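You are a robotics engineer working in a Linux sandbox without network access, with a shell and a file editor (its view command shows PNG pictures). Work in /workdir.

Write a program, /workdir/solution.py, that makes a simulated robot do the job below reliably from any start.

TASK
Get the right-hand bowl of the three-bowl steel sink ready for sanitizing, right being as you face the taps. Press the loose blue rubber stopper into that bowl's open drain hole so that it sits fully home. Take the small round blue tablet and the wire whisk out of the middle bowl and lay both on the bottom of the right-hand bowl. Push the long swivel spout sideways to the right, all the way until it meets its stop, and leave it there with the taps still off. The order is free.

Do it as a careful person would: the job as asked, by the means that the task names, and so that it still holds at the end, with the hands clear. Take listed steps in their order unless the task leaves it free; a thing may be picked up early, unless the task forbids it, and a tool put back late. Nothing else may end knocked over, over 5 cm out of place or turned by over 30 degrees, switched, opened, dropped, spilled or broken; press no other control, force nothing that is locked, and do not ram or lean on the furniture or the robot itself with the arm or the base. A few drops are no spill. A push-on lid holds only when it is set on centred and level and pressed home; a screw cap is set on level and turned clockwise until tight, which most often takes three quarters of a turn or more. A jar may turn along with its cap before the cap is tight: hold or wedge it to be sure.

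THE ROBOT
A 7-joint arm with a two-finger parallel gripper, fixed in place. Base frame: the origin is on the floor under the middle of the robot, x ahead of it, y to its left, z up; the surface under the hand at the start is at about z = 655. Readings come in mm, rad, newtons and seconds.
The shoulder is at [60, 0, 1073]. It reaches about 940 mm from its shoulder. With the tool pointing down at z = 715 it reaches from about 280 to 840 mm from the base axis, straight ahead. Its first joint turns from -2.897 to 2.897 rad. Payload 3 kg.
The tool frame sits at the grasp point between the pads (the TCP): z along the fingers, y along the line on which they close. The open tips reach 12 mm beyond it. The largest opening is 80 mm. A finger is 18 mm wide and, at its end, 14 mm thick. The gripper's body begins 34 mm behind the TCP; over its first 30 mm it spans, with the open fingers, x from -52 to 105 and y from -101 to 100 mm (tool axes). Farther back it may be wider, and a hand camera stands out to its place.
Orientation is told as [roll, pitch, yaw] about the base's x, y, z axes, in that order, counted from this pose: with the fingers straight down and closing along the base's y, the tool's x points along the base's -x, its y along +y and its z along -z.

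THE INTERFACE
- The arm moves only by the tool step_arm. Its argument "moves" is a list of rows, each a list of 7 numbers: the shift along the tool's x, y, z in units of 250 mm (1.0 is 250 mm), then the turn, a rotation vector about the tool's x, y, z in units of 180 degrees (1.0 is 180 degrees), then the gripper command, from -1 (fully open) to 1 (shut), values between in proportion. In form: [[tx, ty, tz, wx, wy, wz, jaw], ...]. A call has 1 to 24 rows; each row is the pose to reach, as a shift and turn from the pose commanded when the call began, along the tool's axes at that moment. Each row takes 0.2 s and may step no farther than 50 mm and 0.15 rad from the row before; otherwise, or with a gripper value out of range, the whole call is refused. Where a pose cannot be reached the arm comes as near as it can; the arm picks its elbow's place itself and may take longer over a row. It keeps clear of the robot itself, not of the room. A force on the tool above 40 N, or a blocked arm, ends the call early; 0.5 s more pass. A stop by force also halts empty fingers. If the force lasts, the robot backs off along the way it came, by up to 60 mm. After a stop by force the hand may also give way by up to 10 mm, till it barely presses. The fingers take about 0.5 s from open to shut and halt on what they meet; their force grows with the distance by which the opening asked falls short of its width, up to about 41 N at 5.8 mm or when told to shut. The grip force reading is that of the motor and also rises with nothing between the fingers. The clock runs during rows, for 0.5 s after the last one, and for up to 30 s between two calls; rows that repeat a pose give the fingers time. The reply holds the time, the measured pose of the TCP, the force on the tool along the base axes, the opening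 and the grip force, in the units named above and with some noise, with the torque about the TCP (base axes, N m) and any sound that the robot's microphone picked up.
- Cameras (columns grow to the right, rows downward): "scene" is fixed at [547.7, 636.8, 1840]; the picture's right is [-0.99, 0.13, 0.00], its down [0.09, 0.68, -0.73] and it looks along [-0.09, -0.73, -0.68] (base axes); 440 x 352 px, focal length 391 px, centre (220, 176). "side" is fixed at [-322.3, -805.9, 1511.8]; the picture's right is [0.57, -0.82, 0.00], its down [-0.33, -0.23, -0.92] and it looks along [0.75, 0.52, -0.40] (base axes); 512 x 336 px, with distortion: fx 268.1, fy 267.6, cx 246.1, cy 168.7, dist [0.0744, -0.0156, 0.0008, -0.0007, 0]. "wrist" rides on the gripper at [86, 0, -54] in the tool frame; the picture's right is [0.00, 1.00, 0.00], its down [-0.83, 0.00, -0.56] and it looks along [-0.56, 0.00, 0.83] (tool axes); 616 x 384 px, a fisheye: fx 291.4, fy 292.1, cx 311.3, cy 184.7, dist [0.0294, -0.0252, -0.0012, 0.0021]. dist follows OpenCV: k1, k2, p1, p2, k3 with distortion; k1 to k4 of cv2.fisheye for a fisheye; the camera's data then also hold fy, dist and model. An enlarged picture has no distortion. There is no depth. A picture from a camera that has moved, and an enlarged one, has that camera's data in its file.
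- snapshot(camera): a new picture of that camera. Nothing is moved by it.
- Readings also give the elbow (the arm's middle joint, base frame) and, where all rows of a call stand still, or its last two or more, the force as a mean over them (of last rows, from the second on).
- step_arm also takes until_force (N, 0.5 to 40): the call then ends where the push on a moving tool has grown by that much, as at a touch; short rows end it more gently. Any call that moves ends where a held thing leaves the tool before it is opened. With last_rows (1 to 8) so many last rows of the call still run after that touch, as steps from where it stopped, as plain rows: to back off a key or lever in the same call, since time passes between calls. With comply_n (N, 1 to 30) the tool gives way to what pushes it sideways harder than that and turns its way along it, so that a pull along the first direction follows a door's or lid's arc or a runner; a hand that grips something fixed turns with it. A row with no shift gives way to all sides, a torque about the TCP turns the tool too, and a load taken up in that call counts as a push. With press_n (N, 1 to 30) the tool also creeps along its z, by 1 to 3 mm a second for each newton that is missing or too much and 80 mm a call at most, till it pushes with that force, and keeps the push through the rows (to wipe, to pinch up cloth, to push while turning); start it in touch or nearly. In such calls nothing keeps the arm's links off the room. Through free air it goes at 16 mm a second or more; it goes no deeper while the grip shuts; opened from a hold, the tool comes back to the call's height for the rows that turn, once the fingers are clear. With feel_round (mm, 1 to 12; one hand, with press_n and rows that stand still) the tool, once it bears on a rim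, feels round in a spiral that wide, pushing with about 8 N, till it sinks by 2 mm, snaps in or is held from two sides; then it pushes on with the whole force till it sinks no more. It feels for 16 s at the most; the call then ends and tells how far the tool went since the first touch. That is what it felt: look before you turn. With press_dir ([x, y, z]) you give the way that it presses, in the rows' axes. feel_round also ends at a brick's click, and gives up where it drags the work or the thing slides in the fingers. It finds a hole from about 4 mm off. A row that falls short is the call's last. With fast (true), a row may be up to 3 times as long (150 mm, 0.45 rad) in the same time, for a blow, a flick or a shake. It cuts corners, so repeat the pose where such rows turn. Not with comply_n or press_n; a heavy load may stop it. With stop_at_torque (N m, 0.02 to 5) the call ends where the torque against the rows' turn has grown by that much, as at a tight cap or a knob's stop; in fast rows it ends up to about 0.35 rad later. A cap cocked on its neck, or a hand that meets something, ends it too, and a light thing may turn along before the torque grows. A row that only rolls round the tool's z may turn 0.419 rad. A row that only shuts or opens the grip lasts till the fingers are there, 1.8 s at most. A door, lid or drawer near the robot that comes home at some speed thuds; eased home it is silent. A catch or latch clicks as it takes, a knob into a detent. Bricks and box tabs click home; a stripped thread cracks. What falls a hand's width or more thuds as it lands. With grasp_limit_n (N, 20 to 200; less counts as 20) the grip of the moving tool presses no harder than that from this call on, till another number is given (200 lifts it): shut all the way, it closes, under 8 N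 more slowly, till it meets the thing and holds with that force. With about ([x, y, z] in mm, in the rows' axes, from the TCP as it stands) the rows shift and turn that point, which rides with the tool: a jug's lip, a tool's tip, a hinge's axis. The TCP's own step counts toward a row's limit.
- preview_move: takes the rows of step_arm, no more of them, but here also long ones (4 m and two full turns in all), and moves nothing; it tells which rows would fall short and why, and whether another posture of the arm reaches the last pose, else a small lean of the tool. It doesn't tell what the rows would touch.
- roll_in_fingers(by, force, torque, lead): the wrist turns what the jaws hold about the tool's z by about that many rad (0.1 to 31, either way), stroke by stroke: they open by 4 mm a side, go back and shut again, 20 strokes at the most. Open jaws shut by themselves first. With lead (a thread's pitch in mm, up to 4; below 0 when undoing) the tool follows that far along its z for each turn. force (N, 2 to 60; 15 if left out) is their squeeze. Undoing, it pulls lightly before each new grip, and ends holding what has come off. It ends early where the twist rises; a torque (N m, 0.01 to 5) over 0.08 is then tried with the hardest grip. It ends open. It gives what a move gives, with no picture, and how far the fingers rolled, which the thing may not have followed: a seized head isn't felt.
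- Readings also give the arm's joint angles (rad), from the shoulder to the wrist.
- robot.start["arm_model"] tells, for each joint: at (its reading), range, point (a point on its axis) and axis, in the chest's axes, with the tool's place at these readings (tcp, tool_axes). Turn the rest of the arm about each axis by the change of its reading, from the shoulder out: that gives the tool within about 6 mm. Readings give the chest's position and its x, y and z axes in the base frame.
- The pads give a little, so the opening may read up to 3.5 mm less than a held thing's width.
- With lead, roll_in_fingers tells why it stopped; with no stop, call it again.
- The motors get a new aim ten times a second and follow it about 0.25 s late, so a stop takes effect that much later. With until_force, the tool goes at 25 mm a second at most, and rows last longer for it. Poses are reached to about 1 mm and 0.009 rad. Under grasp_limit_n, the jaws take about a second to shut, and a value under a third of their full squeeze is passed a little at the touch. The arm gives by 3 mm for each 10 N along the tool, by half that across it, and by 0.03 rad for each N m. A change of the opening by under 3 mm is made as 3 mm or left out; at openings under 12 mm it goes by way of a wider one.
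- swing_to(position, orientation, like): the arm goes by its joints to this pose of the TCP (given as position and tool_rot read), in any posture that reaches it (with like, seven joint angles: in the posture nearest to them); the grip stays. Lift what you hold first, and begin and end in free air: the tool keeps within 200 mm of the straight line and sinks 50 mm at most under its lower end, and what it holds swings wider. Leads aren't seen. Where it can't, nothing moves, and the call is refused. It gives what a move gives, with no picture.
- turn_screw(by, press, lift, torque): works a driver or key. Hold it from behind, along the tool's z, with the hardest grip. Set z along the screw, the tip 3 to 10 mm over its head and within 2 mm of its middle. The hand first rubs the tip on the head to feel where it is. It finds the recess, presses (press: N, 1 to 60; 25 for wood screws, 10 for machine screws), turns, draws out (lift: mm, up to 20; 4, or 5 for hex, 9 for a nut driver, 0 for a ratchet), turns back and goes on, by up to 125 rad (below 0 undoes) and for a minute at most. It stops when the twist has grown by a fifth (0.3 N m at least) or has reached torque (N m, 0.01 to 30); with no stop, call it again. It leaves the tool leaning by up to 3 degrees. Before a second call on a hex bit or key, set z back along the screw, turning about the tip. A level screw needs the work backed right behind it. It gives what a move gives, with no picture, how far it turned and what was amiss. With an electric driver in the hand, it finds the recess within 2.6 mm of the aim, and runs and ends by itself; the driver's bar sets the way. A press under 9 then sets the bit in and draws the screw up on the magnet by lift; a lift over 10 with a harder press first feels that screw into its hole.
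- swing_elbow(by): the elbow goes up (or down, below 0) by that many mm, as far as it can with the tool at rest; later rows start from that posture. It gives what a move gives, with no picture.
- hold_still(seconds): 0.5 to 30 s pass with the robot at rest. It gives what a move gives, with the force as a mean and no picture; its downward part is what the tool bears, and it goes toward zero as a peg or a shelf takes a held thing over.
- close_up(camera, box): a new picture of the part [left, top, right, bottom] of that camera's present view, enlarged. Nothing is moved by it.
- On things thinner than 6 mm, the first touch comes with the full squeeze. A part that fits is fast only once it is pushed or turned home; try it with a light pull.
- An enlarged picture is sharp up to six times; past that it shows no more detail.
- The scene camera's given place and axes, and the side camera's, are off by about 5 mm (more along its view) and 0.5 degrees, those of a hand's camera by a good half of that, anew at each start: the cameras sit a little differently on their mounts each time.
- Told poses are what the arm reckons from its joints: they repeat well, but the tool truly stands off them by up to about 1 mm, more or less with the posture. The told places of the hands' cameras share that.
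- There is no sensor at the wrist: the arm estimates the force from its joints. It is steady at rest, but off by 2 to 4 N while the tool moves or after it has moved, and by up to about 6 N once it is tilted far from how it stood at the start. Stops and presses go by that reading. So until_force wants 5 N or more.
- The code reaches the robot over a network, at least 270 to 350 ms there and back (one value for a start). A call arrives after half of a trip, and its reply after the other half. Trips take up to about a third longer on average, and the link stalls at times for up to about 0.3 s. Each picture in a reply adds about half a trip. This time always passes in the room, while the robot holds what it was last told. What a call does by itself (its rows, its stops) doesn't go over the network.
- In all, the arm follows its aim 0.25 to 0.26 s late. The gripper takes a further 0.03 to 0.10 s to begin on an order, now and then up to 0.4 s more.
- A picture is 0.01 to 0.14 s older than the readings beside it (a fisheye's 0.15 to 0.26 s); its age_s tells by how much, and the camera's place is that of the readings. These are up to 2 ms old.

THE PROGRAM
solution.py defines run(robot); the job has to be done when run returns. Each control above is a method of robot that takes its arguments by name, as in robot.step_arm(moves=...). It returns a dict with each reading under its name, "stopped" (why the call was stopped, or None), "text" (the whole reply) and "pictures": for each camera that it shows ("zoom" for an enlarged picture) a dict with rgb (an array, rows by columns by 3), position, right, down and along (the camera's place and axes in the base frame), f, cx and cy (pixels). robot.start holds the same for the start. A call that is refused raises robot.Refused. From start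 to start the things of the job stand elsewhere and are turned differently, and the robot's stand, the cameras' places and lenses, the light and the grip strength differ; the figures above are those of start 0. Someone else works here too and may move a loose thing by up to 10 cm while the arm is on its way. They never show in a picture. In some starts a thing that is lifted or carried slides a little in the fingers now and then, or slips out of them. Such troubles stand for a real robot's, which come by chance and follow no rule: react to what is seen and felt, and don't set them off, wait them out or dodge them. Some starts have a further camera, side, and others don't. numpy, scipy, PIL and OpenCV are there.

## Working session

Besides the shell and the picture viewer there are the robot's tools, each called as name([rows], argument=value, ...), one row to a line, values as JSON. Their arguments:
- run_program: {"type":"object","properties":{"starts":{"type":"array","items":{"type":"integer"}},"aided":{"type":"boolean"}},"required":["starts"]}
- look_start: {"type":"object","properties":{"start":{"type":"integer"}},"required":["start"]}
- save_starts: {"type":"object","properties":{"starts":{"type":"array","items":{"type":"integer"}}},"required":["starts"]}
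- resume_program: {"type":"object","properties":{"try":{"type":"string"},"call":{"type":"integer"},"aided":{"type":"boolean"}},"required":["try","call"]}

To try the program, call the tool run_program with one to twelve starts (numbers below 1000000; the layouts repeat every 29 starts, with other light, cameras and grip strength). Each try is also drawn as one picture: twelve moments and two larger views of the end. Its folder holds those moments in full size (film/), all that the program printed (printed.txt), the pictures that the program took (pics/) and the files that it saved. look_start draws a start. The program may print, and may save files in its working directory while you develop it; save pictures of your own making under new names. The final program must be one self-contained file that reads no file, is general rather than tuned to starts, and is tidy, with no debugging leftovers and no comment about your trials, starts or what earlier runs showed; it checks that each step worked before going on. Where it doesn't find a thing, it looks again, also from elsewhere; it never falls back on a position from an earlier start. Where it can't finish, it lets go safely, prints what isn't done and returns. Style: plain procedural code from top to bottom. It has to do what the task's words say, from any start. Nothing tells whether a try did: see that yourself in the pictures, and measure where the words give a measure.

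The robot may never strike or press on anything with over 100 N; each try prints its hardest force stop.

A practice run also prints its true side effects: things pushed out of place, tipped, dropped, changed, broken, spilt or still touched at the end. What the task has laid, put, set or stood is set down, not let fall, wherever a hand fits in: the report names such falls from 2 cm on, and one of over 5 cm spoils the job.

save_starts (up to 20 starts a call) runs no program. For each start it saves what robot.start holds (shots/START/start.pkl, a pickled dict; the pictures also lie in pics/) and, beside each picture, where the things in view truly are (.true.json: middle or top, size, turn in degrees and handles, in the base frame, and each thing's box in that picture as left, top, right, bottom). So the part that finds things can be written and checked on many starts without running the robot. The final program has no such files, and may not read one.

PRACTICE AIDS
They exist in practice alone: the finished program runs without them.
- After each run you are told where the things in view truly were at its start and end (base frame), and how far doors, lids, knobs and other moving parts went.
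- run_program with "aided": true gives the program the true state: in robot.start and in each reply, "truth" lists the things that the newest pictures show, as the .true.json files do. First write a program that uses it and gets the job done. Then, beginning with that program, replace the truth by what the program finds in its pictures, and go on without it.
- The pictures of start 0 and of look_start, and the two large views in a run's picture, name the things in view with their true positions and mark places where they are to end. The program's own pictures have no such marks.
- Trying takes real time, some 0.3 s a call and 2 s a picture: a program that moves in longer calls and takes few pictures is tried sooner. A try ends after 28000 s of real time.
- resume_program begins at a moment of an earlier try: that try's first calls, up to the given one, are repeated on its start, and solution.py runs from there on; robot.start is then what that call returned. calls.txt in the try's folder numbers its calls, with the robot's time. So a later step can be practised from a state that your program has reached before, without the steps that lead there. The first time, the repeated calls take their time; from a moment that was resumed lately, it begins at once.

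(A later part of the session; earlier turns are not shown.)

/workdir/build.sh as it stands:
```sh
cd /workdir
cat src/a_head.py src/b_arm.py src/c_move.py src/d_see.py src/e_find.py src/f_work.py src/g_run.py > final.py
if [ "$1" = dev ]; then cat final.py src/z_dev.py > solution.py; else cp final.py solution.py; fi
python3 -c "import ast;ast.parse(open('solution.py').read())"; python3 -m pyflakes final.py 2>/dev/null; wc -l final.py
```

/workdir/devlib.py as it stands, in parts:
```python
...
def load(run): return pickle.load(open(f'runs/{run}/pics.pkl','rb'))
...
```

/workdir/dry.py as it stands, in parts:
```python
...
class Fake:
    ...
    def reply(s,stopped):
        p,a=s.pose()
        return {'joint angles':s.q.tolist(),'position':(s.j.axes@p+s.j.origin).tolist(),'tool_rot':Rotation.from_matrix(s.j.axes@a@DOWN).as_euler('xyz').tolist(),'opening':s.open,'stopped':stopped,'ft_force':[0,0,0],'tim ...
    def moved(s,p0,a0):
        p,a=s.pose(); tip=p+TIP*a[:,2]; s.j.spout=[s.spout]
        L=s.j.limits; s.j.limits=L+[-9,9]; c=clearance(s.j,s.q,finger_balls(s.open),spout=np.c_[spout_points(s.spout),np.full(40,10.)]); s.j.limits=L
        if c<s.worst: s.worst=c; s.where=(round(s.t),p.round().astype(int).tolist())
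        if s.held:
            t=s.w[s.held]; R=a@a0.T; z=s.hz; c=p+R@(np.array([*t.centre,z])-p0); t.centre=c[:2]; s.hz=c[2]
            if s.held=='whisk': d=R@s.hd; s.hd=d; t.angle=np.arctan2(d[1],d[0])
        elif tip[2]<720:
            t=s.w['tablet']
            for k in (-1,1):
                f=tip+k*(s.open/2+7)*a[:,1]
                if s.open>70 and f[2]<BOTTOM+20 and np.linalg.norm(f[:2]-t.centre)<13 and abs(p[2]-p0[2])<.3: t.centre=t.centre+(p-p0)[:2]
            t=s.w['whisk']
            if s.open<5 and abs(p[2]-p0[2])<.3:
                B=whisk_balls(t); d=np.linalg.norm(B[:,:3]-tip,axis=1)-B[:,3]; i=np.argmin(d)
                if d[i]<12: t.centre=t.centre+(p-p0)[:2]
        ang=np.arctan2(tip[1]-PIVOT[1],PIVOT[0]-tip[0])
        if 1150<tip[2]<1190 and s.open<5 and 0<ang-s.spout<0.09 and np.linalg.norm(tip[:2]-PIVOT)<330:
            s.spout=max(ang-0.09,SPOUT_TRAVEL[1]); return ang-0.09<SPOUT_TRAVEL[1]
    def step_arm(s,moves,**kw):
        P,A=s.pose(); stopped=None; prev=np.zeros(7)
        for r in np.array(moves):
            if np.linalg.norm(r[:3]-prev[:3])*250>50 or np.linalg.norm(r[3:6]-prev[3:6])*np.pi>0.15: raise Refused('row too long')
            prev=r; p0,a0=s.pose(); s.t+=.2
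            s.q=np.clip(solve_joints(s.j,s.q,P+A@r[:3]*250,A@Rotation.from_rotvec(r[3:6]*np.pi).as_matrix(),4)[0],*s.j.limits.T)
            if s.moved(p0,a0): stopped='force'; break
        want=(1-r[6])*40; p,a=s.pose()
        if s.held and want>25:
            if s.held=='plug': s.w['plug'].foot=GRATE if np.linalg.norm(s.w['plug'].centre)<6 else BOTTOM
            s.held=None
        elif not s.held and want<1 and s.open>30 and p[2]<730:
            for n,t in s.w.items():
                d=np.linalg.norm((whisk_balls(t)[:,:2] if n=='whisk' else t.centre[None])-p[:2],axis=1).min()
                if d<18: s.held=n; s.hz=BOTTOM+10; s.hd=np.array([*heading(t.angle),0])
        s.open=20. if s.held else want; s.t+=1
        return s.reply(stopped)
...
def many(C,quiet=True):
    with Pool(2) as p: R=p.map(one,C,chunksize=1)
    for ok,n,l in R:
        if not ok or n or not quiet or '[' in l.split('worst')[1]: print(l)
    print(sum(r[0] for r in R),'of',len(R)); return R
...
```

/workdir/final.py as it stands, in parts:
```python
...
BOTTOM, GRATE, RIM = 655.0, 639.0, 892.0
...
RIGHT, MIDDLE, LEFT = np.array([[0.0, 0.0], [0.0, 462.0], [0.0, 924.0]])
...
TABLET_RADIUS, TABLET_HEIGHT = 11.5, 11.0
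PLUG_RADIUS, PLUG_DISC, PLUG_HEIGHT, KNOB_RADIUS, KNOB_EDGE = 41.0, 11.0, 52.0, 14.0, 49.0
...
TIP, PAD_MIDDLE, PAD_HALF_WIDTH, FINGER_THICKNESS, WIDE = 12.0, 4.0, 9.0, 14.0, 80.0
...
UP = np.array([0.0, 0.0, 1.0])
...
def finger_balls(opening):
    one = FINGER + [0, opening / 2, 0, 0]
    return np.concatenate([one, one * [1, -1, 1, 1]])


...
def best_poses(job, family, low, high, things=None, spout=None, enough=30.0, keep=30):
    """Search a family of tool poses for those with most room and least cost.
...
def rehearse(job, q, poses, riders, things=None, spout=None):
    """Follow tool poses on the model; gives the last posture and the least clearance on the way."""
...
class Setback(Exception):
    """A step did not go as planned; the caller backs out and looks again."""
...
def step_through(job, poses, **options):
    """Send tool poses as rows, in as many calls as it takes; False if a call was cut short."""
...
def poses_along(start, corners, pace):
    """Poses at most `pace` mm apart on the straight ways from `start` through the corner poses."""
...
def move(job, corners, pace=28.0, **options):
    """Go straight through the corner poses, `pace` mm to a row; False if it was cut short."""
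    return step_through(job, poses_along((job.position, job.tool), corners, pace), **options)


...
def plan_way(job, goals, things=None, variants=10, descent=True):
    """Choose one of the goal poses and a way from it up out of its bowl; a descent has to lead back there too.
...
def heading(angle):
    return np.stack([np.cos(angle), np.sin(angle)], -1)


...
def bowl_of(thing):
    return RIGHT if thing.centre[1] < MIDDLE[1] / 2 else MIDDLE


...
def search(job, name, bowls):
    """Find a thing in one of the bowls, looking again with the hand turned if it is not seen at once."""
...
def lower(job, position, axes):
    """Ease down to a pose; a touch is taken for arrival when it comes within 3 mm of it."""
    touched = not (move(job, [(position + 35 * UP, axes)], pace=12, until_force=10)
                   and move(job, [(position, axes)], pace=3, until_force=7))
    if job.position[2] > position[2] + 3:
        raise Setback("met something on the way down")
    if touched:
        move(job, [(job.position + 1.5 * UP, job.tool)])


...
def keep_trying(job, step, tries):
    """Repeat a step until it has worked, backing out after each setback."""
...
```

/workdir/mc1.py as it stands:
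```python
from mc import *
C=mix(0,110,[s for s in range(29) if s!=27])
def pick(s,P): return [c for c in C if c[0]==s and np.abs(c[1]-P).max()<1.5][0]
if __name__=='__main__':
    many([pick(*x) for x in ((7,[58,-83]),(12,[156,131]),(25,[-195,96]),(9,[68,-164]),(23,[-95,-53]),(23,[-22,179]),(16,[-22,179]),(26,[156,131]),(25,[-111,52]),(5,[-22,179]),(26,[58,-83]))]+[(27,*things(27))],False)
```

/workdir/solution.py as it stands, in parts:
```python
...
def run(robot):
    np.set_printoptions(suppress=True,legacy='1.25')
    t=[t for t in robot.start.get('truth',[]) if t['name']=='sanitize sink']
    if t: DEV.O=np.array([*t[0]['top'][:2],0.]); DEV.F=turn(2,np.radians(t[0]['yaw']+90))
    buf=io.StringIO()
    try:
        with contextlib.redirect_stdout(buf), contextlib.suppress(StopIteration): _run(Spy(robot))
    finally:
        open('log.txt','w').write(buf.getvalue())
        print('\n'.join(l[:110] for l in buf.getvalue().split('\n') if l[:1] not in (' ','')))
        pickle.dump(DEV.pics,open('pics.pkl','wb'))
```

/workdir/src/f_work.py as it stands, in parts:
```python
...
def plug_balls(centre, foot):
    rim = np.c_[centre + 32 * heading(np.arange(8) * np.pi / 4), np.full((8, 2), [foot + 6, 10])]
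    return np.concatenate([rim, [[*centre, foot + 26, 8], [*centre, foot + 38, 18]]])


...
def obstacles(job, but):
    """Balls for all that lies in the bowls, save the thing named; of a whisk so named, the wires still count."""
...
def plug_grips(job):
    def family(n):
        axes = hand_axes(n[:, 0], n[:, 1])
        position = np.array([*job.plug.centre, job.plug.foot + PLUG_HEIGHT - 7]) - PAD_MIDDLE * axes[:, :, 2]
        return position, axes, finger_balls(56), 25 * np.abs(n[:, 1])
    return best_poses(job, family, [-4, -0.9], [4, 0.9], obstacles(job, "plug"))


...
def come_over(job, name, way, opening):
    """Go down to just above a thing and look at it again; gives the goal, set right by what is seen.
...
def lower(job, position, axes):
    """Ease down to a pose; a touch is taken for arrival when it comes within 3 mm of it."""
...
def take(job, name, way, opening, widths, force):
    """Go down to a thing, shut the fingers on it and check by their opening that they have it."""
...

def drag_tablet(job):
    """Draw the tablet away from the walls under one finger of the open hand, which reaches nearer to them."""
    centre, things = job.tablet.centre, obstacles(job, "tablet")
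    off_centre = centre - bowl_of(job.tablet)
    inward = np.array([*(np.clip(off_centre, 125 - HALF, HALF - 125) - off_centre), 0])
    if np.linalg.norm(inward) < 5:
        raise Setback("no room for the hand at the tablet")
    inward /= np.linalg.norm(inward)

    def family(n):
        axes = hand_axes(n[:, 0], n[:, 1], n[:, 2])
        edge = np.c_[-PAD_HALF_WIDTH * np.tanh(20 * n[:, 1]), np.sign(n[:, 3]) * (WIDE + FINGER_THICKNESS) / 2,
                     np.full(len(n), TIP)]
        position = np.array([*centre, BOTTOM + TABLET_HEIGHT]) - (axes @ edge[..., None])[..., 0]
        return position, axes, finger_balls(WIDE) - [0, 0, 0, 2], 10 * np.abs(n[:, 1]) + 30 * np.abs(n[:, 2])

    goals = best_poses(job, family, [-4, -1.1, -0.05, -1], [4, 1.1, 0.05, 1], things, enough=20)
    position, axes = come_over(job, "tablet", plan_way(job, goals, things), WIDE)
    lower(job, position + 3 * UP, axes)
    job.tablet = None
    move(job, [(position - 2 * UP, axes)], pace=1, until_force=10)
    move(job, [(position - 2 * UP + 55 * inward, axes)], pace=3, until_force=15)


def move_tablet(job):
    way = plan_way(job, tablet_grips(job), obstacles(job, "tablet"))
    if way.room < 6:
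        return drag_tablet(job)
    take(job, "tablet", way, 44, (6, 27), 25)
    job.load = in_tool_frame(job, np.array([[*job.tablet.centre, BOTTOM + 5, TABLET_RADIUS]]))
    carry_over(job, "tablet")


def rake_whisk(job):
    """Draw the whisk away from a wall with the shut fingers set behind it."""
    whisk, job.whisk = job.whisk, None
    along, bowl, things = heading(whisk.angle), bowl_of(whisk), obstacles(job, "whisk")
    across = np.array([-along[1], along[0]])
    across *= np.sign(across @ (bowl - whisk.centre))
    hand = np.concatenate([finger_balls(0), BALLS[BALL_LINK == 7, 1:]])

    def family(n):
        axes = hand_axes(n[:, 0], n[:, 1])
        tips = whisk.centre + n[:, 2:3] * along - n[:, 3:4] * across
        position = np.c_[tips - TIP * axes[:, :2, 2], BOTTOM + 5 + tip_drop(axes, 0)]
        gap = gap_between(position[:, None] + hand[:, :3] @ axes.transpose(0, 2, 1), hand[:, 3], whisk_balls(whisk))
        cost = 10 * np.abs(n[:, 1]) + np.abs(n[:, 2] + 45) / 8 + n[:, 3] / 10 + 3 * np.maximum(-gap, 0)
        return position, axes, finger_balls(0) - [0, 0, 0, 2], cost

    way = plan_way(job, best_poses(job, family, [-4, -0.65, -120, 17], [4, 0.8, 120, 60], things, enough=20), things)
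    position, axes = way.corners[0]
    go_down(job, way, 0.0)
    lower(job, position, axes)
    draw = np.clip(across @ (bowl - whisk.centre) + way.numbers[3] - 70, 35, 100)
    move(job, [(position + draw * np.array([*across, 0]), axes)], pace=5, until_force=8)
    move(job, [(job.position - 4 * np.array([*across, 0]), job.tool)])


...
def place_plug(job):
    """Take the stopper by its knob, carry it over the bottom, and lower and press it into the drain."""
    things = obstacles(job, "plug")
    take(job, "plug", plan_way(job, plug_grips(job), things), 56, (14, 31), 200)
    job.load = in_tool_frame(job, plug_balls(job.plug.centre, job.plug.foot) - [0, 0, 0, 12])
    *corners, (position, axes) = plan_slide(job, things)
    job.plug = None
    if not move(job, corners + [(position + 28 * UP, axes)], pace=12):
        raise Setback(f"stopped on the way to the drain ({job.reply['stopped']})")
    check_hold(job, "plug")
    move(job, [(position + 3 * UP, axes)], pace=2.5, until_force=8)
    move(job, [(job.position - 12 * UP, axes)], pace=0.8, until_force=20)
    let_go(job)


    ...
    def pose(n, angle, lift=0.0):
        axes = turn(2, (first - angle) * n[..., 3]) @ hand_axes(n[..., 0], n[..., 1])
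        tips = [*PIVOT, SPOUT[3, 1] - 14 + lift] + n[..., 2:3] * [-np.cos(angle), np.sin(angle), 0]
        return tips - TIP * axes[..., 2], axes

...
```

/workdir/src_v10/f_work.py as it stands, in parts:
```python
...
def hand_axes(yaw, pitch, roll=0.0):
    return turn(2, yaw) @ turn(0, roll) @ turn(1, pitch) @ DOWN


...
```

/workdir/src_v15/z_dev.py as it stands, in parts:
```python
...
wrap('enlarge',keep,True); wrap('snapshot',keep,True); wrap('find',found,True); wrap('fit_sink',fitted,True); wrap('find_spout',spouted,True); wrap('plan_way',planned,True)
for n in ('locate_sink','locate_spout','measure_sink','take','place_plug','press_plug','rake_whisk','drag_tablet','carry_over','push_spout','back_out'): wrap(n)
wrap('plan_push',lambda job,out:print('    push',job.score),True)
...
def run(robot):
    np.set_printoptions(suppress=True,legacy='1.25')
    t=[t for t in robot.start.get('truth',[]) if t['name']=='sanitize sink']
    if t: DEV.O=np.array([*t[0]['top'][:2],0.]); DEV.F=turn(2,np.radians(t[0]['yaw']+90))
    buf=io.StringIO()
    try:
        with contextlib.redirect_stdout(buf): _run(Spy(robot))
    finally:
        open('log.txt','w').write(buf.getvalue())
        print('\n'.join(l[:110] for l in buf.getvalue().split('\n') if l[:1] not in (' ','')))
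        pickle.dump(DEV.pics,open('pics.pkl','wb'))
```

```bash
cd /workdir && for s in 27 0; do grep -v "swing\|fit\|find" runs/016_start$s/log.txt | cut -c1-200 | sed -n '7,60p' | sed 's/stopped in row .*commanded po[a-z ]*/stop /'; echo; done
```

```text
    way [ 0.9  -0.39  0.   -0.05] room 29.0 65.9
      ! step_arm 75.7 stop [491.6, 708.4, 722.1] [-0.2, -0.7, 0.3] 79.9 []
  touched True at [1.  0.4 2.1]
  force [-0.7, -0.3, 3.6]
  dragged True [-0.3, 0.6, -0.6] [-26. -95.   0.]
RESULT whisk asked [-25 -95   0] got [ -2. -36.] 3
    way [ 0.86 -0.52 -0.   -0.21] room 23.5 68.5
      ! step_arm 113.7 stop [524.8, 699.4, 723.0] [-0.3, 0.7, -0.9] 79.9 []
  touched True at [1.  0.1 0.9]
  force [0.0, 1.3, 3.4]
      ! step_arm 125.8 stop [455.2, 628.6, 723.4] [0.2, 0.3, -1.5] 79.9 ['the wrist leant on something, up to 51 N
  dragged False [0.2, 0.3, -1.5] [-99.  -1.   3.]
      ! step_arm 127.9  [455.5, 628.1, 792.9] [-0.1, -0.1, -2.0] 79.9 ['hardest press of base, trunk or arm so far: 47 N']
      ! step_arm 130.9  [455.2, 629.2, 1000.6] [0.1, -0.2, -1.8] 79.9 ['hardest press of base, trunk or arm so far: 47 N']
      ! step_arm 135.5  [400.5, 620.9, 1070.8] [0.1, 1.2, -1.5] 79.9 ['hardest press of base, trunk or arm so far: 47 N']
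RESULT whisk asked [-130    0    0] got [-25.   5.] -6

    way [-1.79 -0.02  0.   -0.68] room 35.8 67.4
  touched False at [-0.4 -0.2 -3.4]
  force [0.6, 0.3, 2.0]
  dragged True [-0.2, -0.4, 1.8] [ 1. 55. -0.]
RESULT tablet asked [ 0 55  0] got [ 54. -32.] 0
    way [-0.91  0.42  0.    0.45] room 30.3 62.6
      ! step_arm 109.7 stop [557.3, -370.7, 695.6] [-0.1, 1.5, 2.5] 80.0 []
Setback: met something on the way down
  back_out [] ->  t 114.8 [   2.    93.5 1000.4] 80.0
    way [-2.43  0.39  0.01 -0.94] room 33.6 58.1
      ! step_arm 134.4 stop [630.6, -377.6, 682.5] [0.5, 0.8, 0.9] 80.0 []
  touched True at [ 0.4 -0.3  1.7]
  force [0.4, 0.3, 6.1]
  dragged True [3.6, 2.5, 5.2] [-53.  -0.   0.]
RESULT plug asked [-55   0   0] got [-50.  -2.] 0
    way [ 0.88 -0.28 -0.01  0.73] room 26.1 60.1
      ! step_arm 169.7 stop [617.1, -370.5, 721.8] [0.3, 0.9, 3.4] 80.0 []
  touched True at [-0.4 -0.5  0.2]
  force [0.2, 1.0, 5.7]
  dragged True [1.0, 1.2, 0.8] [-55.   1.  -1.]
RESULT plug asked [-55   0   0] got [ 1. -2.] 0
    way [ 2.12  0.   -0.   -0.4 ] room 35.7 35.7
      ! step_arm 208.2 stop [672.5, 79.3, 719.6] [0.6, 2.6, 1.6] 80.0 []
  touched True at [ 0.6 -0.3  0.4]
  force [-1.1, 0.7, 5.7]
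  dragged True [1.1, -1.6, -0.3] [-71.  -0.  -2.]
RESULT whisk asked [-70   0   0] got [-23.  -3.] 5
    way [ 0.68  0.01  0.   -0.9 ] room 50.2 59.5
      ! step_arm 242.7 stop [661.9, -22.5, 693.3] [1.9, 1.5, 2.0] 80.0 []
  touched True at [0.8 0.7 0.6]
  force [1.5, 1.0, 5.7]
  dragged True [0.5, 3.7, 0.6] [-51.  -0.  -3.]
RESULT whisk asked [-50   0   0] got [-25.   4.] 3
```

```bash
cd /workdir && python3 - <<'E'
s=open('src/f_work.py').read()
a=s.index('def drag_tablet'); b=s.index('def move_tablet')
s=s[:a]+'''def draw(job, way, start, shift, force):
    """Draw the hand along the bottom, as far as the arm has room and meets no more than that force."""
    poses = poses_along((start, job.tool), [(start + [*shift, 0], job.tool)], 4)
    while rehearse(job, job.q, poses, way.riders)[1] < min(5, way.room - 3):
        del poses[-2:]
    step_through(job, poses, until_force=force)


def drag_disc(job, name, ring_radius, height):
    """Draw a round thing toward the drain under one finger of the open hand, which reaches where a grip does not."""
    thing, things = getattr(job, name), obstacles(job, name)
    inward = bowl_of(thing) - thing.centre
    length = min(55, np.linalg.norm(inward) - 95)
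    if length < 10:
        raise Setback(f"no room for the hand at the {name}")
    if name == "plug":
        things = np.concatenate([things, plug_balls(thing.centre, thing.foot)[-2:]])

    def family(n):
        axes = hand_axes(n[:, 0], n[:, 1], n[:, 2])
        edge = np.c_[-PAD_HALF_WIDTH * np.tanh(20 * n[:, 1]), np.sign(n[:, 3]) * (WIDE + FINGER_THICKNESS) / 2,
                     np.full(len(n), TIP)]
        spot = np.c_[thing.centre + ring_radius * heading(n[:, 4]), np.full(len(n), BOTTOM + height)]
        cost = 10 * np.abs(n[:, 1]) + 30 * np.abs(n[:, 2]) - 8 * heading(n[:, 4]) @ inward / np.linalg.norm(inward)
        return spot - (axes @ edge[..., None])[..., 0], axes, finger_balls(WIDE) - [0, 0, 0, 2], cost

    goals = best_poses(job, family, [-4, -1.1, -0.05, -1, -4], [4, 1.1, 0.05, 1, 4], things, enough=20)
    way = plan_way(job, goals, things)
    position, axes = come_over(job, name, way, WIDE)
    lower(job, position + 4 * UP, axes)
    if move(job, [(position - 6 * UP, axes)], pace=1, until_force=6):
        raise Setback(f"the finger missed the {name}")
    setattr(job, name, None)
    start = job.position - 2.5 * UP
    move(job, [(start, axes)])
    draw(job, way, start, length * inward / np.linalg.norm(inward), 15)


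'''+s[b:]
s=s.replace("return drag_tablet(job)",'return drag_disc(job, "tablet", 0, TABLET_HEIGHT)')
s=s.replace('''    draw = np.clip(across @ (bowl - whisk.centre) + way.numbers[3] - 70, 35, 100)
    move(job, [(position + draw * np.array([*across, 0]), axes)], pace=5, until_force=8)
''','''    draw(job, way, position, across * np.clip(across @ (bowl - whisk.centre) + way.numbers[3] - 70, 35, 100), 8)
''')
s=s.replace('''    take(job, "plug", plan_way(job, plug_grips(job), things), 56, (14, 31), 200)
''','''    way = plan_way(job, plug_grips(job), things)
    if way.room < 5:
        return drag_disc(job, "plug", 31, PLUG_DISC)
    take(job, "plug", way, 56, (14, 31), 200)
''')
open('src/f_work.py','w').write(s)
s=open('src/z_dev.py').read().replace("'drag_tablet'","'drag_disc'"); open('src/z_dev.py','w').write(s)
s=open('dry.py').read()
s=s.replace('''            t=s.w['tablet']
            for k in (-1,1):
                f=tip+k*(s.open/2+7)*a[:,1]
                if s.open>70 and f[2]<BOTTOM+20 and np.linalg.norm(f[:2]-t.centre)<13 and abs(p[2]-p0[2])<.3: t.centre=t.centre+(p-p0)[:2]
''','''            for k,(t,r) in [(k,x) for k in (-1,1) for x in ((s.w['tablet'],13),(s.w['plug'],43))]:
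                f=tip+k*(s.open/2+7)*a[:,1]; f=f-9*np.tanh(20*a[2,0])*a[:,0]
                if s.open>70 and f[2]<BOTTOM+11 and np.linalg.norm(f[:2]-t.centre)<r:
                    if abs(p[2]-p0[2])<.3: t.centre=t.centre+(p-p0)[:2]
                    elif p[2]<p0[2] and s.guard: return True
''').replace("P,A=s.pose(); stopped=None;","P,A=s.pose(); s.guard='until_force' in kw; stopped=None;")
open('dry.py','w').write(s)
E
sh build.sh dev; cat > mc2.py <<'E'
from mc1 import *
if __name__=='__main__':
    res=pickle.load(open('cov.pkl','rb')); D=[]
    for n in res:
        for s,c,r in res[n]:
            if r<6: P,T,W,a=things(s); D.append((s,c if n=='plug' else P,c if n=='tablet' else T,W,a))
    P,T,W,a=things(16); D.append((16,P,np.array([-176,271.]),W,a))
    D+=[pick(*x) for x in ((23,[-95,-53]),(23,[-22,179]),(16,[-22,179]),(21,[166,-38]),(28,[166,-38]),(26,[178,32]),(28,[155,-46]),(26,[187,14]))]
    many(D,False)
E
python3 mc2.py > mc2.txt 2>&1; cat mc2.txt
```

```text
1248 final.py
5 [-514  419] P[-124  -74] T[-179 -147] W[77 75] 270 t301 cpu27 worst 21  All done. {}
12 [-396  462] P[154  82] T[-203 -171] W[123  55] 83 t307 cpu26 worst 5 (121, [-212, 337, 712]) All done. {}
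12 [-396  462] P[154  82] T[-201 -156] W[123  55] 83 t304 cpu26 worst 13  All done. {}
13 [-564  470] P[ 81 -33] T[-182 -179] W[ 96 -62] 268 t299 cpu27 worst 5 (127, [-203, 326, 679]) All done. {}
15 [-446  512] P[-127  -81] T[-166 -156] W[144 -52] 256 t350 cpu36 worst 19  All done. {'the arm does not stand as plann': 1}
15 [-446  512] P[-127  -81] T[-212 -137] W[144 -52] 256 t339 cpu30 worst 16  All done. {}
15 [-446  512] P[-127  -81] T[-206 -145] W[144 -52] 256 t336 cpu29 worst 16  All done. {}
16 [-513  420] P[ -13 -119] T[-120 -197] W[144 -64] 289 t306 cpu25 worst 11  All done. {}
19 [-446  512] P[-195   96] T[-142 -194] W[78 75] 270 t317 cpu25 worst 6 (87, [-1, -2, 678]) All done. {}
20 [-564  370] P[156 131] T[-156 -163] W[  1 123] 178 t336 cpu27 worst 20  All done. {}
20 [-564  370] P[156 131] T[-131 -196] W[  1 123] 178 t336 cpu29 worst 11  All done. {}
21 [-564  470] P[-95 -53] T[  70 -185] W[141 -60] 77 t313 cpu26 worst 19  All done. {}
2 [-546  412] P[-181 -161] T[ -34 -125] W[ 97 109] 358 t317 cpu25 worst 14  All done. {}
8 [-463  504] P[173 164] T[-61 -79] W[147  36] 82 t299 cpu24 worst 9 (53, [171, 161, 703]) All done. {'no clear way to the drain': 1}
8 [-463  504] P[177 163] T[-61 -79] W[147  36] 82 t334 cpu27 worst 7 (51, [175, 161, 735]) All done. {'no clear way to the drain': 2}
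9 [-463  504] P[ 141 -132] T[-124  -10] W[129  26] 273 t297 cpu24 worst 16  All done. {}
9 [-463  504] P[ 161 -117] T[-124  -10] W[129  26] 273 t301 cpu24 worst 24  All done. {}
13 [-564  470] P[157 -70] T[ -84 -173] W[ 96 -62] 268 t312 cpu24 worst 5 (64, [127, -6, 677]) All done. {}
18 [-446  512] P[188 -76] T[  49 -173] W[163  70] 89 t308 cpu24 worst 3 (75, [-2, 1, 678]) All done. {}
22 [-496  462] P[ 132 -138] T[-189  -35] W[ -6 146] 341 t343 cpu28 worst 21  All done. {}
23 [-496  462] P[ 118 -152] T[-130   60] W[ 54 139] 190 t339 cpu31 worst 20  All done. {}
25 [-446  512] P[ 151 -116] T[-108  -78] W[78 75] 270 t310 cpu25 worst 18  All done. {}
28 [-564  455] P[  44 -161] T[-116  -49] W[100   5] 272 t291 cpu25 worst 16  All done. {}
16 [-513  420] P[ -13 -119] T[-176 -191] W[144 -64] 289 t303 cpu24 worst 4 (122, [-199, 312, 738]) All done. {}
23 [-496  462] P[-95 -53] T[  92 -118] W[193 -30] 252 t314 cpu25 worst 7 (178, [221, 418, 701]) All done. {}
23 [-496  462] P[-22 179] T[  59 -178] W[ 98 123] 178 t303 cpu24 worst 7 (71, [0, -2, 678]) All done. {}
16 [-513  420] P[-22 179] T[-100    1] W[78 74] 270 t279 cpu23 worst 8 (74, [0, -2, 678]) All done. {}
21 [-564  470] P[166 -38] T[ -84 -173] W[ 96 -62] 268 t307 cpu27 worst 7 (68, [41, -38, 678]) All done. {}
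28 [-564  455] P[166 -38] T[ -89 -154] W[78 75] 270 t296 cpu26 worst 15  All done. {}
26 [-663  369] P[178  32] T[-108  -78] W[78 75] 90 t314 cpu58 worst -3 (173, [136, 90, 678]) All done. {'no room for the hand there': 11}
28 [-564  455] P[155 -46] T[-130   60] W[ 54 139] 190 t319 cpu30 worst 16  All done. {}
26 [-663  369] P[187  14] T[ -84 -173] W[ 96 -62] 268 t214 cpu59 worst 17  Not done: the stopper {'no room for the hand there': 15}
31 of 32
```

```bash
cd /workdir && cat > src/x_force.py <<'E'

_mt, _pp, FORCED = move_tablet, place_plug, set()
def move_tablet(job):
    if 'tablet' in FORCED: return _mt(job)
    FORCED.add('tablet'); drag_disc(job, "tablet", 0, TABLET_HEIGHT)
def place_plug(job):
    if 'plug' in FORCED: return _pp(job)
    FORCED.add('plug'); drag_disc(job, "plug", 31, PLUG_DISC)
E
cat final.py src/x_force.py src/z_dev.py | sed 's/cost = 10 \* np.abs(n\[:, 1\]) + 30 \* np.abs(n\[:, 2\]) - 8/cost = (40 * np.abs(n[:, 1]-1.0) if name=="tablet" else 10*np.abs(n[:,1])) + 30 * np.abs(n[:, 2]) - 8/' > solution.py; grep -c 'n\[:, 1\]-1.0' solution.py
```

```text
1
```

run_program(starts=[65,69,72,77], aided=true)

```text
start 65: the program ran to its end; ended at 370 s after 138 calls; force stops 0; side effects: none; picture: runs/017_start65/film.png
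truly, at the start (base frame, mm): sink stopper middle [149.0, -774.0, 681.0], turned 19.0 degrees; sanitize sink drain top [-4.0, -720.0, 639.0], turned -135.0 degrees; sanitizer tablet middle [156.0, -489.0, 660.0], turned -145.0 degrees; sanitize sink top [-4.0, -720.0, 655.0], turned -135.0 degrees; whisk middle [425.0, -491.0, 682.0], turned 30.0 degrees; sink spout middle [483.0, -396.0, 1142.0], turned to -45.0 degrees (shut -52.0, open 52.0)
truly, at the end (base frame, mm): sink stopper middle [-5.0, -720.0, 665.0], turned 19.0 degrees; sanitize sink drain top [-4.0, -720.0, 639.0], turned -135.0 degrees; sanitizer tablet middle [-42.0, -611.0, 660.0], turned 55.0 degrees; sanitize sink top [-4.0, -720.0, 655.0], turned -135.0 degrees; whisk middle [-116.0, -671.0, 682.0], turned 82.0 degrees; sink spout middle [308.0, -581.0, 1142.0], turned to 52.0 degrees (shut -52.0, open 52.0)
truly, parts that move: sink spout turns from -52 (shut) to 52 (open) degrees: -45 at the start, -45 to 52 on the way, 52 at the end; cold tap turns from 0 (shut) to 90 (open) degrees: 0 at the start, 0 to 0 on the way, 0 at the end; hot tap turns from 0 (shut) to 90 (open) degrees: 0 at the start, 0 to 0 on the way, 0 at the end; presoak button slides from 0 (shut) to 4 (open) mm: -0 at the start, -0 to -0 on the way, -0 at the end; pot soap knob turns from 0 (shut) to 90 (open) degrees: 0 at the start, 0 to 0 on the way, 0 at the end
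Setback: the plug does not show from close by
All done.

start 69: the program ran to its end; ended at 418 s after 155 calls; force stops 0; side effects: none; picture: runs/017_start69/film.png
truly, at the start (base frame, mm): sink stopper middle [772.0, -450.0, 681.0], turned 138.0 degrees; sanitize sink drain top [606.0, -412.0, 639.0], turned -90.0 degrees; sanitize sink top [606.0, -412.0, 655.0], turned -90.0 degrees; whisk middle [799.0, 20.0, 682.0], turned -108.0 degrees; sink spout middle [722.0, 161.0, 1142.0], turned to -45.0 degrees (shut -52.0, open 52.0)
truly, at the end (base frame, mm): sink stopper middle [608.0, -412.0, 665.0], turned 150.0 degrees; sanitize sink drain top [606.0, -412.0, 639.0], turned -90.0 degrees; sanitizer tablet middle [523.0, -483.0, 660.0], turned -82.0 degrees; sanitize sink top [606.0, -412.0, 655.0], turned -90.0 degrees; whisk middle [680.0, -457.0, 682.0], turned -127.0 degrees; sink spout middle [729.0, -93.0, 1142.0], turned to 52.0 degrees (shut -52.0, open 52.0); presoak button middle [741.0, -688.0, 1218.0], slid to -0.0 (shut 0.0, open 4.0)
truly, parts that move: sink spout turns from -52 (shut) to 52 (open) degrees: -45 at the start, -45 to 52 on the way, 52 at the end; cold tap turns from 0 (shut) to 90 (open) degrees: 0 at the start, 0 to 0 on the way, 0 at the end; hot tap turns from 0 (shut) to 90 (open) degrees: 0 at the start, 0 to 0 on the way, 0 at the end; presoak button slides from 0 (shut) to 4 (open) mm: -0 at the start, -0 to -0 on the way, -0 at the end; pot soap knob turns from 0 (shut) to 90 (open) degrees: 0 at the start, 0 to 0 on the way, 0 at the end
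All done.

start 72: the program ran to its end; ended at 447 s after 164 calls; force stops 0; side effects: none; picture: runs/017_start72/film.png
truly, at the start (base frame, mm): sink stopper middle [389.0, -679.0, 681.0], turned -116.0 degrees; sanitize sink drain top [506.0, -512.0, 639.0], turned -90.0 degrees; sanitizer tablet middle [346.0, -91.0, 660.0], turned -22.0 degrees; sanitize sink top [506.0, -512.0, 655.0], turned -90.0 degrees; whisk middle [552.0, 78.0, 682.0], turned 172.0 degrees; sink spout middle [622.0, 61.0, 1142.0], turned to -45.0 degrees (shut -52.0, open 52.0)
truly, at the end (base frame, mm): sink stopper middle [505.0, -513.0, 665.0], turned -115.0 degrees; sanitize sink drain top [506.0, -512.0, 639.0], turned -90.0 degrees; sanitizer tablet middle [427.0, -590.0, 660.0], turned -108.0 degrees; sanitize sink top [506.0, -512.0, 655.0], turned -90.0 degrees; whisk middle [591.0, -474.0, 682.0], turned 117.0 degrees; sink spout middle [629.0, -193.0, 1142.0], turned to 52.0 degrees (shut -52.0, open 52.0)
truly, parts that move: sink spout turns from -52 (shut) to 52 (open) degrees: -45 at the start, -45 to 52 on the way, 52 at the end; cold tap turns from 0 (shut) to 90 (open) degrees: 0 at the start, 0 to 0 on the way, 0 at the end; hot tap turns from 0 (shut) to 90 (open) degrees: 0 at the start, 0 to 0 on the way, 0 at the end; presoak button slides from 0 (shut) to 4 (open) mm: -0 at the start, -0 to -0 on the way, -0 at the end; pot soap knob turns from 0 (shut) to 90 (open) degrees: 0 at the start, 0 to 0 on the way, 0 at the end
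Setback: the whisk has moved
All done.

start 77: the program ran to its end; ended at 416 s after 158 calls; force stops 2, the hardest at 40 N; side effects: none; picture: runs/017_start77/film.png
truly, at the start (base frame, mm): sink stopper middle [311.0, -416.0, 681.0], turned 147.0 degrees; sanitize sink drain top [506.0, -512.0, 639.0], turned -90.0 degrees; sanitizer tablet middle [417.0, -204.0, 660.0], turned 57.0 degrees; sanitize sink top [506.0, -512.0, 655.0], turned -90.0 degrees; whisk middle [584.0, 25.0, 682.0], turned -90.0 degrees; sink spout middle [622.0, 62.0, 1142.0], turned to -45.0 degrees (shut -52.0, open 52.0)
truly, at the end (base frame, mm): sink stopper middle [504.0, -512.0, 665.0], turned 69.0 degrees; sanitize sink drain top [506.0, -512.0, 639.0], turned -90.0 degrees; sanitizer tablet middle [615.0, -522.0, 660.0], turned -159.0 degrees; sanitize sink top [506.0, -512.0, 655.0], turned -90.0 degrees; whisk middle [417.0, -567.0, 672.0], turned 124.0 degrees; sink spout middle [629.0, -193.0, 1142.0], turned to 52.0 degrees (shut -52.0, open 52.0)
truly, parts that move: sink spout turns from -52 (shut) to 52 (open) degrees: -45 at the start, -45 to 52 on the way, 52 at the end; cold tap turns from 0 (shut) to 90 (open) degrees: 0 at the start, 0 to 0 on the way, 0 at the end; hot tap turns from 0 (shut) to 90 (open) degrees: 0 at the start, 0 to 0 on the way, 0 at the end; presoak button slides from 0 (shut) to 4 (open) mm: -0 at the start, -0 to -0 on the way, -0 at the end; pot soap knob turns from 0 (shut) to 90 (open) degrees: 0 at the start, 0 to 0 on the way, 0 at the end
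Setback: stopped on the way up (stopped in row 6: the held thing left the tool; the commanded pose is now the 
All done.
```

```bash
cd /workdir && for s in 65 69 72 77; do echo == $s; grep -v "swing\|fit" runs/017_start$s/log.txt | grep -B4 -A2 "drag_disc\|rake_wh" | sed 's/stopped in row .*commanded po[a-z ]*/stop /; s/array//g' | tr -s ' '| cut -c1-130; grep -c "leant\|hardest" runs/017_start$s/log.txt; done
```

```text
== 65
 measure_sink [] -> True t 40.0 [ 0.7 0.3 773.6] 80.0
 find plug 0.87 seen (([147., 69.]), 0) true (([146., 69.]), 681, 0) ('err', ([ 1.2, -0.5]), 0.0)
 way [ 2.53 -0.11 -0.03 -0.86 -3.12] room 11.4 37.8
 find plug 0.32 seen None true (([151., 11.]), 681, 0) 
 drag_disc FAILED Setback('the plug does not show from close by') [ 82.9 32.4 747.7] t 59.1
 place_plug FAILED Setback('the plug does not show from close by') [ 82.9 32.4 747.7] t 59.1
Setback: the plug does not show from close by
--
 find tablet 0.98 seen (([-51., 278.]), 0) true (([-51., 275.]), 660, 0) ('err', ([-0.7, 2.3]), 0.0)
 way [ 1.09 0.87 0. -0.61 1.13] room 20.1 35.0
 find tablet 0.9 seen (([-51., 277.]), 0) true (([-51., 275.]), 660, 0) ('err', ([-0.1, 1.4]), 0.0)
 ! step_arm 160.1 stop [146.1, -442.2, 680.7] [0.5, 1.4, 1.5] 79.8 []
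 drag_disc ['tablet'] -> t 164.7 [-76.7 354.1 675.5] 79.8
 find whisk [0.26 1. 0.61] seen (([141., 467.]), 75) true (([141., 465.]), 682, 0) ('err', ([0.1, 2.7]), -0.3)
 find tablet 0.98 seen (([-53., 277.]), 0) true (([-54., 274.]), 660, 0) ('err', ([0.2, 2.6]), 0.0)
0
== 69
 find plug 0.87 seen (([166., -38.]), 0) true (([166., -39.]), 681, 0) ('err', ([0.2, 1.3]), 0.0)
 way [ 0.42 0.07 -0.04 -0.26 -3.03] room 14.1 42.8
 find plug 0.72 seen (([164., -38.]), 0) true (([166., -39.]), 681, 0) ('err', ([-1.8, 1.4]), 0.0)
 ! step_arm 68.1 stop [714.0, -412.1, 677.9] [-1.3, 0.5, 1.1] 80.0 []
 drag_disc ['plug'] -> t 72.9 [ 53.2 11.3 672.6] 80.0
 place_plug [] -> t 72.9 [ 53.2 11.3 672.6] 80.0
 find plug 0.88 seen (([137., -33.]), 0) true (([136., -34.]), 681, 0) ('err', ([0.7, 1.6]), 0.0)
--
 find tablet 0.97 seen (([ 91., 344.]), 0) true (([ 92., 343.]), 660, 0) ('err', ([-0.8, 0.9]), 0.0)
 way [ 1.83 0.75 0.01 -0.43 2.2 ] room 28.1 52.0
 find tablet 0.95 seen (([ 91., 344.]), 0) true (([ 92., 343.]), 660, 0) ('err', ([-0.5, 1. ]), 0.0)
 ! step_arm 171.8 stop [651.9, -77.8, 680.5] [-2.7, 1.2, 3.3] 80.0 []
 drag_disc ['tablet'] -> t 176.5 [ 14.1 374.2 680.1] 80.0
 find whisk [0.25 0.98 0.61] seen (([190., 432.]), 255) true (([193., 431.]), 682, 0) ('err', ([-3.3, 1.7]), 3.3)
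 find tablet 0.99 seen (([ 60., 385.]), 0) true (([ 60., 384.]), 660, 0) ('err', ([0.5, 1.1]), 0.0)
--
 find tablet 0.98 seen (([-83., -70.]), 0) true (([-83., -72.]), 660, 0) ('err', ([-0.4, 2.3]), 0.0)
 find whisk [0.27 0.98 0.59] seen (([189., 432.]), 255) true (([193., 431.]), 682, 0) ('err', ([-3.6, 1. ]), 3.2)
 way [ -0.44 0. 0.2 -49.54] room -47.0 -16.4
 way [ 0.12 -0.61 -3.9 39.4 ] room 6.4 35.2
 rake_whisk [] -> t 286.6 [128.3 449.4 674.3] 0.0
 find whisk [0.27 1. 0.57] seen (([ 97., 463.]), 229) true (([100., 463.]), 682, 0) ('err', ([-2.6, 0.7]), 1.4)
 way [ 0.59 -0. -0.01 -51.87] room 29.4 41.9
0
== 72
 find plug 0.89 seen (([-116., -167.]), 0) true (([-115., -166.]), 681, 0) ('err', ([-1.5, -1.3]), 0.0)
 way [-2.27 0.06 -0.03 0.7 0.61] room 16.9 36.8
 find plug 0.69 seen (([-117., -168.]), 0) true (([-115., -166.]), 681, 0) ('err', ([-1.9, -1.8]), 0.0)
 ! step_arm 77.1 stop [381.3, -628.8, 681.7] [0.5, -1.8, -0.3] 80.0 []
 drag_disc ['plug'] -> t 81.8 [-91.2 -71.2 680. ] 80.0
 place_plug [] -> t 81.8 [-91.2 -71.2 680. ] 80.0
 find plug 0.89 seen (([ -85., -122.]), 0) true (([ -84., -121.]), 681, 0) ('err', ([-1.1, -1.4]), 0.0)
--
 find tablet 0.98 seen (([-161., 422.]), 0) true (([-160., 422.]), 660, 0) ('err', ([-0.5, -0.1]), 0.0)
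 way [-0.56 0.87 0. -0.82 0.4 ] room 19.8 73.4
 find tablet 0.9 seen (([-161., 421.]), 0) true (([-160., 422.]), 660, 0) ('err', ([-0.6, -1.2]), 0.0)
 ! step_arm 175.5 stop [373.8, -54.0, 680.9] [0.0, -0.1, 0.2] 79.6 []
 drag_disc ['tablet'] -> t 180.2 [-80.3 471.8 679.5] 80.0
 find whisk [0.25 1. 0.63] seen (([ 44., 589.]), 171) true (([ 45., 592.]), 682, 0) ('err', ([-0.7, -2.8]), -1.5)
 find tablet 0.99 seen (([-118., 433.]), 0) true (([-118., 433.]), 660, 0) ('err', ([-0.6, -0.5]), 0.0)
--
 back_out [] -> t 282.2 [ -61.5 430.4 1011.9] 45.2
 find whisk [0.27 1. 0.58] seen (([ 47., 593.]), 173) true (([ 45., 592.]), 682, 0) ('err', ([1.9, 1.2]), 0.6)
 way [ 0.82 0.01 0.2 -58.64] room 4.7 22.5
 way [ 1.57 -0.43 -46. 28.29] room 27.8 39.7
 rake_whisk [] -> t 310.4 [ 84.7 521.1 675.1] 0.4
 find whisk [0.26 0.81 0.6 ] seen (([ 33., 499.]), 179) true (([ 39., 497.]), 682, 0) ('err', ([-6.2, 1.9]), 0.8)
 way [ 0.98 0. -0. -55.48] room 30.9 40.0
0
== 77
 way [-2.71 0.01 0.01 -0.85 -0.32] room 7.0 39.7
 find plug 0.7 seen (([-195., 95.]), 0) true (([-194., 95.]), 681, 0) ('err', ([-1. , -0.6]), 0.0)
 ! step_arm 74.8 stop [361.3, -468.2, 679.7] [0.3, 0.9, 0.6] 80.0 []
 ! step_arm 77.1 stopped in row 2: the force on the tool passed its limit at 40 N (the readings are from af [361.6, -468.5, 678.8]
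 drag_disc ['plug'] -> t 77.1 [-142.9 43.1 678.8] 80.0
 place_plug [] -> t 77.1 [-142.9 43.1 678.8] 80.0
 find plug 0.85 seen (([-196., 95.]), 0) true (([-195., 95.]), 681, 0) ('err', ([-1. , -0.5]), 0.0)
--
 way [ 1.04 0.83 0. -0.87 1.15] room 22.6 40.5
 find tablet 0.96 seen (([-91., 307.]), 0) true (([-88., 308.]), 660, 0) ('err', ([-2.2, -0.4]), 0.0)
 ! step_arm 188.5 stop [376.3, -179.1, 680.9] [-0.1, -0.2, 2.5] 79.6 []
 ! step_arm 191.4 stopped in row 5: the force on the tool passed its limit at 40 N (the readings are from af [383.0, -168.5, 680.1
 drag_disc ['tablet'] -> t 191.4 [-122.4 343.1 680.1] 79.6
 find whisk [0.28 1. 0.6 ] seen (([ 75., 536.]), 271) true (([ 78., 537.]), 682, 0) ('err', ([-3.3, -0.9]), 1.0)
 find tablet 0.99 seen (([-90., 308.]), 0) true (([-88., 308.]), 660, 0) ('err', ([-1.5, 0.5]), 0.0)
0
```

```bash
cd /workdir && grep -n "passed its limit" runs/017_start77/log.txt | cut -c1-330; grep -n "^\(2[4-9]\|30\) " runs/017_start77/calls.txt; ls runs/017_start77/film runs/017_start77/pics | head -50 | tr '\n' ' '; grep -n "stop\b\|stopped" runs/017_start77/log.txt | sed 's/stopped in row \([0-9]*\): \(.\{30\}\).\{30,60\} \[/row \1 \2 [/' | cut -c1-150
```

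```text
16:      ! step_arm 77.1 stopped in row 2: the force on the tool passed its limit at 40 N (the readings are from af [361.6, -468.5, 678.8] [-0.2, 1.5, 1.5] 80.0 []
33:      ! step_arm 191.4 stopped in row 5: the force on the tool passed its limit at 40 N (the readings are from af [383.0, -168.5, 680.1] [-0.6, 0.2, 0.3] 79.6 []
24:24 56.9 s step_arm
25:25 57.3 s close_up
26:26 62.8 s swing_to
27:27 66.0 s step_arm
28:28 66.4 s close_up
29:29 69.3 s step_arm
30:30 72.6 s step_arm
runs/017_start77/film: 00_0s.png 01_23s.png 02_48s.png 03_69s.png 04_100s.png 05_125s.png 06_160s.png 07_191s.png 08_239s.png 09_284s.png 10_356s.png 11_416s.png  runs/017_start77/pics: 000_scene.json 000_scene.png 000_side.json 000_side.png 000_wrist.json 000_wrist.png 004_zoom.json 004_zoom.png 005_wrist.json 005_wrist.png 010_zoom.json 010_zoom.png 011_zoom.json 011_zoom.png 018_zoom.json 018_zoom.png 027_zoom.json 027_zoom.png 033_zoom.json 033_zoom.png 037_zoom.json 037_zoom.png 050_zoom.json 050_zoom.png 057_zoom.json 057_zoom.png 075_zoom.json 075_zoom.png 090_zoom.json 090_zoom.png 094_zoom.json 094_zoom.png 106_zoom.json 106_zoom.png 109_zoom.json 15:      ! step_arm 74.8 row 7 the force on the tool changed  [361.3, -468.2, 679.7] [0.3, 0.9, 0.6] 80.0 []
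16:      ! step_arm 77.1 row 2 the force on the tool passed i [361.6, -468.5, 678.8] [-0.2, 1.5, 1.5] 80.0 []
23:      ! step_arm 128.9 row 13 the force on the tool changed  [503.6, -514.6, 687.5] [1.6, 0.2, 0.4] 18.9 []
32:      ! step_arm 188.5 row 6 the force on the tool changed  [376.3, -179.1, 680.9] [-0.1, -0.2, 2.5] 79.6 []
33:      ! step_arm 191.4 row 5 the force on the tool passed i [383.0, -168.5, 680.1] [-0.6, 0.2, 0.3] 79.6 []
50:      ! step_arm 283.6 row 6 the held thing left the tool;  [579.9, 78.0, 744.6] [1.0, 1.5, 1.0] 0.0 []
51:  carry_over FAILED Setback('stopped on the way up (row 6 the held thing left the tool;  [ 73.7 590.3 744.6] t 283.6
52:Setback: stopped on the way up (stopped in row 6: the held thing left the tool; the commanded pose is now the measured one)
65:      ! step_arm 391.3 row 14 the force on the tool changed  [552.8, -253.1, 1183.8] [-1.4, 3.6, 2.3] 0.0 []
66:      ! step_arm 393.4 row 6 the force on the tool changed  [552.8, -253.2, 1183.8] [-1.4, 6.1, 0.2] 0.0 []
```

```bash
cd /workdir && python3 - <<'E'
s=open('final.py').read()
a=s.index('def drag_disc'); b=s.index('def move_tablet')
f=s[a:b]
f=f.replace('def drag_disc(job, name, ring_radius, height):','def drag_x(job, name, ring_radius, height, ROLL, PITCH, Y):')
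f=f.replace('length = min(55, np.linalg.norm(inward) - 95)','length = 22')
f=f.replace('hand_axes(n[:, 0], n[:, 1], n[:, 2])','hand_axes(n[:, 0], n[:, 1], np.sign(n[:,3])*ROLL)').replace('(WIDE + FINGER_THICKNESS) / 2','Y')
f=f.replace('cost = 10 * np.abs(n[:, 1]) + 30 * np.abs(n[:, 2])','cost = 60 * np.abs(n[:, 1]-PITCH) + 20*(1-np.cos(n[:,0]-np.arctan2(inward[1],inward[0])))')
f=f.replace('2.5 * UP','1.5 * UP')
x=f+'''
def draw(job, way, start, shift, force):
    poses = poses_along((start, job.tool), [(start + [*shift, 0], job.tool)], 2)
    print('  press',job.reply['ft_force'])
    step_through(job, poses, until_force=force)
def experiments(job):
    for v in ((0.06,0.85,42),(0,0.85,47),(0.06,0,42),(0,0,47)):
        def c(job):
            b=search(job,'tablet',[MIDDLE]); drag_x(job,'tablet',0,11,*v); a=search(job,'tablet',[MIDDLE]); print('RESULT',v,np.linalg.norm(a.centre-b.centre).round()); return True
        keep_trying(job,c,2)
    for v in ((0.06,0,42),(0,0,47)):
        def c(job):
            b=search(job,'plug',[RIGHT]); drag_x(job,'plug',31,11,*v); a=search(job,'plug',[RIGHT]); print('RESULT plug',v,np.linalg.norm(a.centre-b.centre).round()); return True
        keep_trying(job,c,2)
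    raise StopIteration
seat_plug=experiments
'''
d=open('src/z_dev.py').read().replace("contextlib.redirect_stdout(buf):","contextlib.redirect_stdout(buf), contextlib.suppress(StopIteration):")
open('solution.py','w').write(s+'\n'+x+d)
E
```

```text
(no output)
```

run_program(starts=[65,77], aided=true)

```text
start 65: the program ran to its end; ended at 235 s after 96 calls; force stops 0; side effects: none; picture: runs/018_start65/film.png
truly, at the start (base frame, mm): sink stopper middle [149.0, -774.0, 681.0], turned 19.0 degrees; sanitize sink drain top [-4.0, -720.0, 639.0], turned -135.0 degrees; sanitizer tablet middle [156.0, -489.0, 660.0], turned -145.0 degrees; sanitize sink top [-4.0, -720.0, 655.0], turned -135.0 degrees; whisk middle [425.0, -491.0, 682.0], turned 30.0 degrees; sink spout middle [483.0, -396.0, 1142.0], turned to -45.0 degrees (shut -52.0, open 52.0)
truly, at the end (base frame, mm): sink stopper middle [119.0, -761.0, 681.0], turned 22.0 degrees; sanitize sink drain top [-4.0, -720.0, 639.0], turned -135.0 degrees; sanitizer tablet middle [149.0, -490.0, 660.0], turned -148.0 degrees; sanitize sink top [-4.0, -720.0, 655.0], turned -135.0 degrees; whisk middle [425.0, -491.0, 682.0], turned 30.0 degrees; sink spout middle [483.0, -396.0, 1142.0], turned to -45.0 degrees (shut -52.0, open 52.0); cold tap middle [392.0, -651.0, 1057.0], turned to 0.0 degrees (shut 0.0, open 90.0)
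truly, parts that move: sink spout turns from -52 (shut) to 52 (open) degrees: -45 at the start, -45 to -45 on the way, -45 at the end; cold tap turns from 0 (shut) to 90 (open) degrees: 0 at the start, 0 to 0 on the way, 0 at the end; hot tap turns from 0 (shut) to 90 (open) degrees: 0 at the start, 0 to 0 on the way, 0 at the end; presoak button slides from 0 (shut) to 4 (open) mm: -0 at the start, -0 to -0 on the way, -0 at the end
RESULT (0.06, 0.85, 42) 8.0
RESULT (0, 0.85, 47) 2.0
Setback: no room for the hand there
Setback: no room for the hand there
Setback: no room for the hand there
Setback: no room for the hand there
Setback: the plug does not show from close by
RESULT plug (0.06, 0, 42) 16.0
Setback: the plug does not show from close by
RESULT plug (0, 0, 47) 17.0

start 77: the program ran to its end; ended at 287 s after 116 calls; force stops 0; side effects: none; picture: runs/018_start77/film.png
truly, at the start (base frame, mm): sink stopper middle [311.0, -416.0, 681.0], turned 147.0 degrees; sanitize sink drain top [506.0, -512.0, 639.0], turned -90.0 degrees; sanitizer tablet middle [417.0, -204.0, 660.0], turned 57.0 degrees; sanitize sink top [506.0, -512.0, 655.0], turned -90.0 degrees; whisk middle [584.0, 25.0, 682.0], turned -90.0 degrees; sink spout middle [622.0, 62.0, 1142.0], turned to -45.0 degrees (shut -52.0, open 52.0)
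truly, at the end (base frame, mm): sink stopper middle [386.0, -491.0, 681.0], turned 140.0 degrees; sanitize sink drain top [506.0, -512.0, 639.0], turned -90.0 degrees; sanitizer tablet middle [460.0, -129.0, 660.0], turned 56.0 degrees; sanitize sink top [506.0, -512.0, 655.0], turned -90.0 degrees; whisk middle [584.0, 25.0, 682.0], turned -90.0 degrees; sink spout middle [622.0, 62.0, 1142.0], turned to -45.0 degrees (shut -52.0, open 52.0); cold tap middle [738.0, -183.0, 1057.0], turned to 0.0 degrees (shut 0.0, open 90.0)
truly, parts that move: sink spout turns from -52 (shut) to 52 (open) degrees: -45 at the start, -45 to -45 on the way, -45 at the end; cold tap turns from 0 (shut) to 90 (open) degrees: 0 at the start, 0 to 0 on the way, 0 at the end; hot tap turns from 0 (shut) to 90 (open) degrees: 0 at the start, 0 to 0 on the way, 0 at the end; presoak button slides from 0 (shut) to 4 (open) mm: -0 at the start, -0 to -0 on the way, -0 at the end
RESULT (0.06, 0.85, 42) 21.0
RESULT (0, 0.85, 47) 22.0
RESULT (0.06, 0, 42) 21.0
RESULT (0, 0, 47) 22.0
Setback: the plug does not show from close by
RESULT plug (0.06, 0, 42) 16.0
RESULT plug (0, 0, 47) 18.0
```

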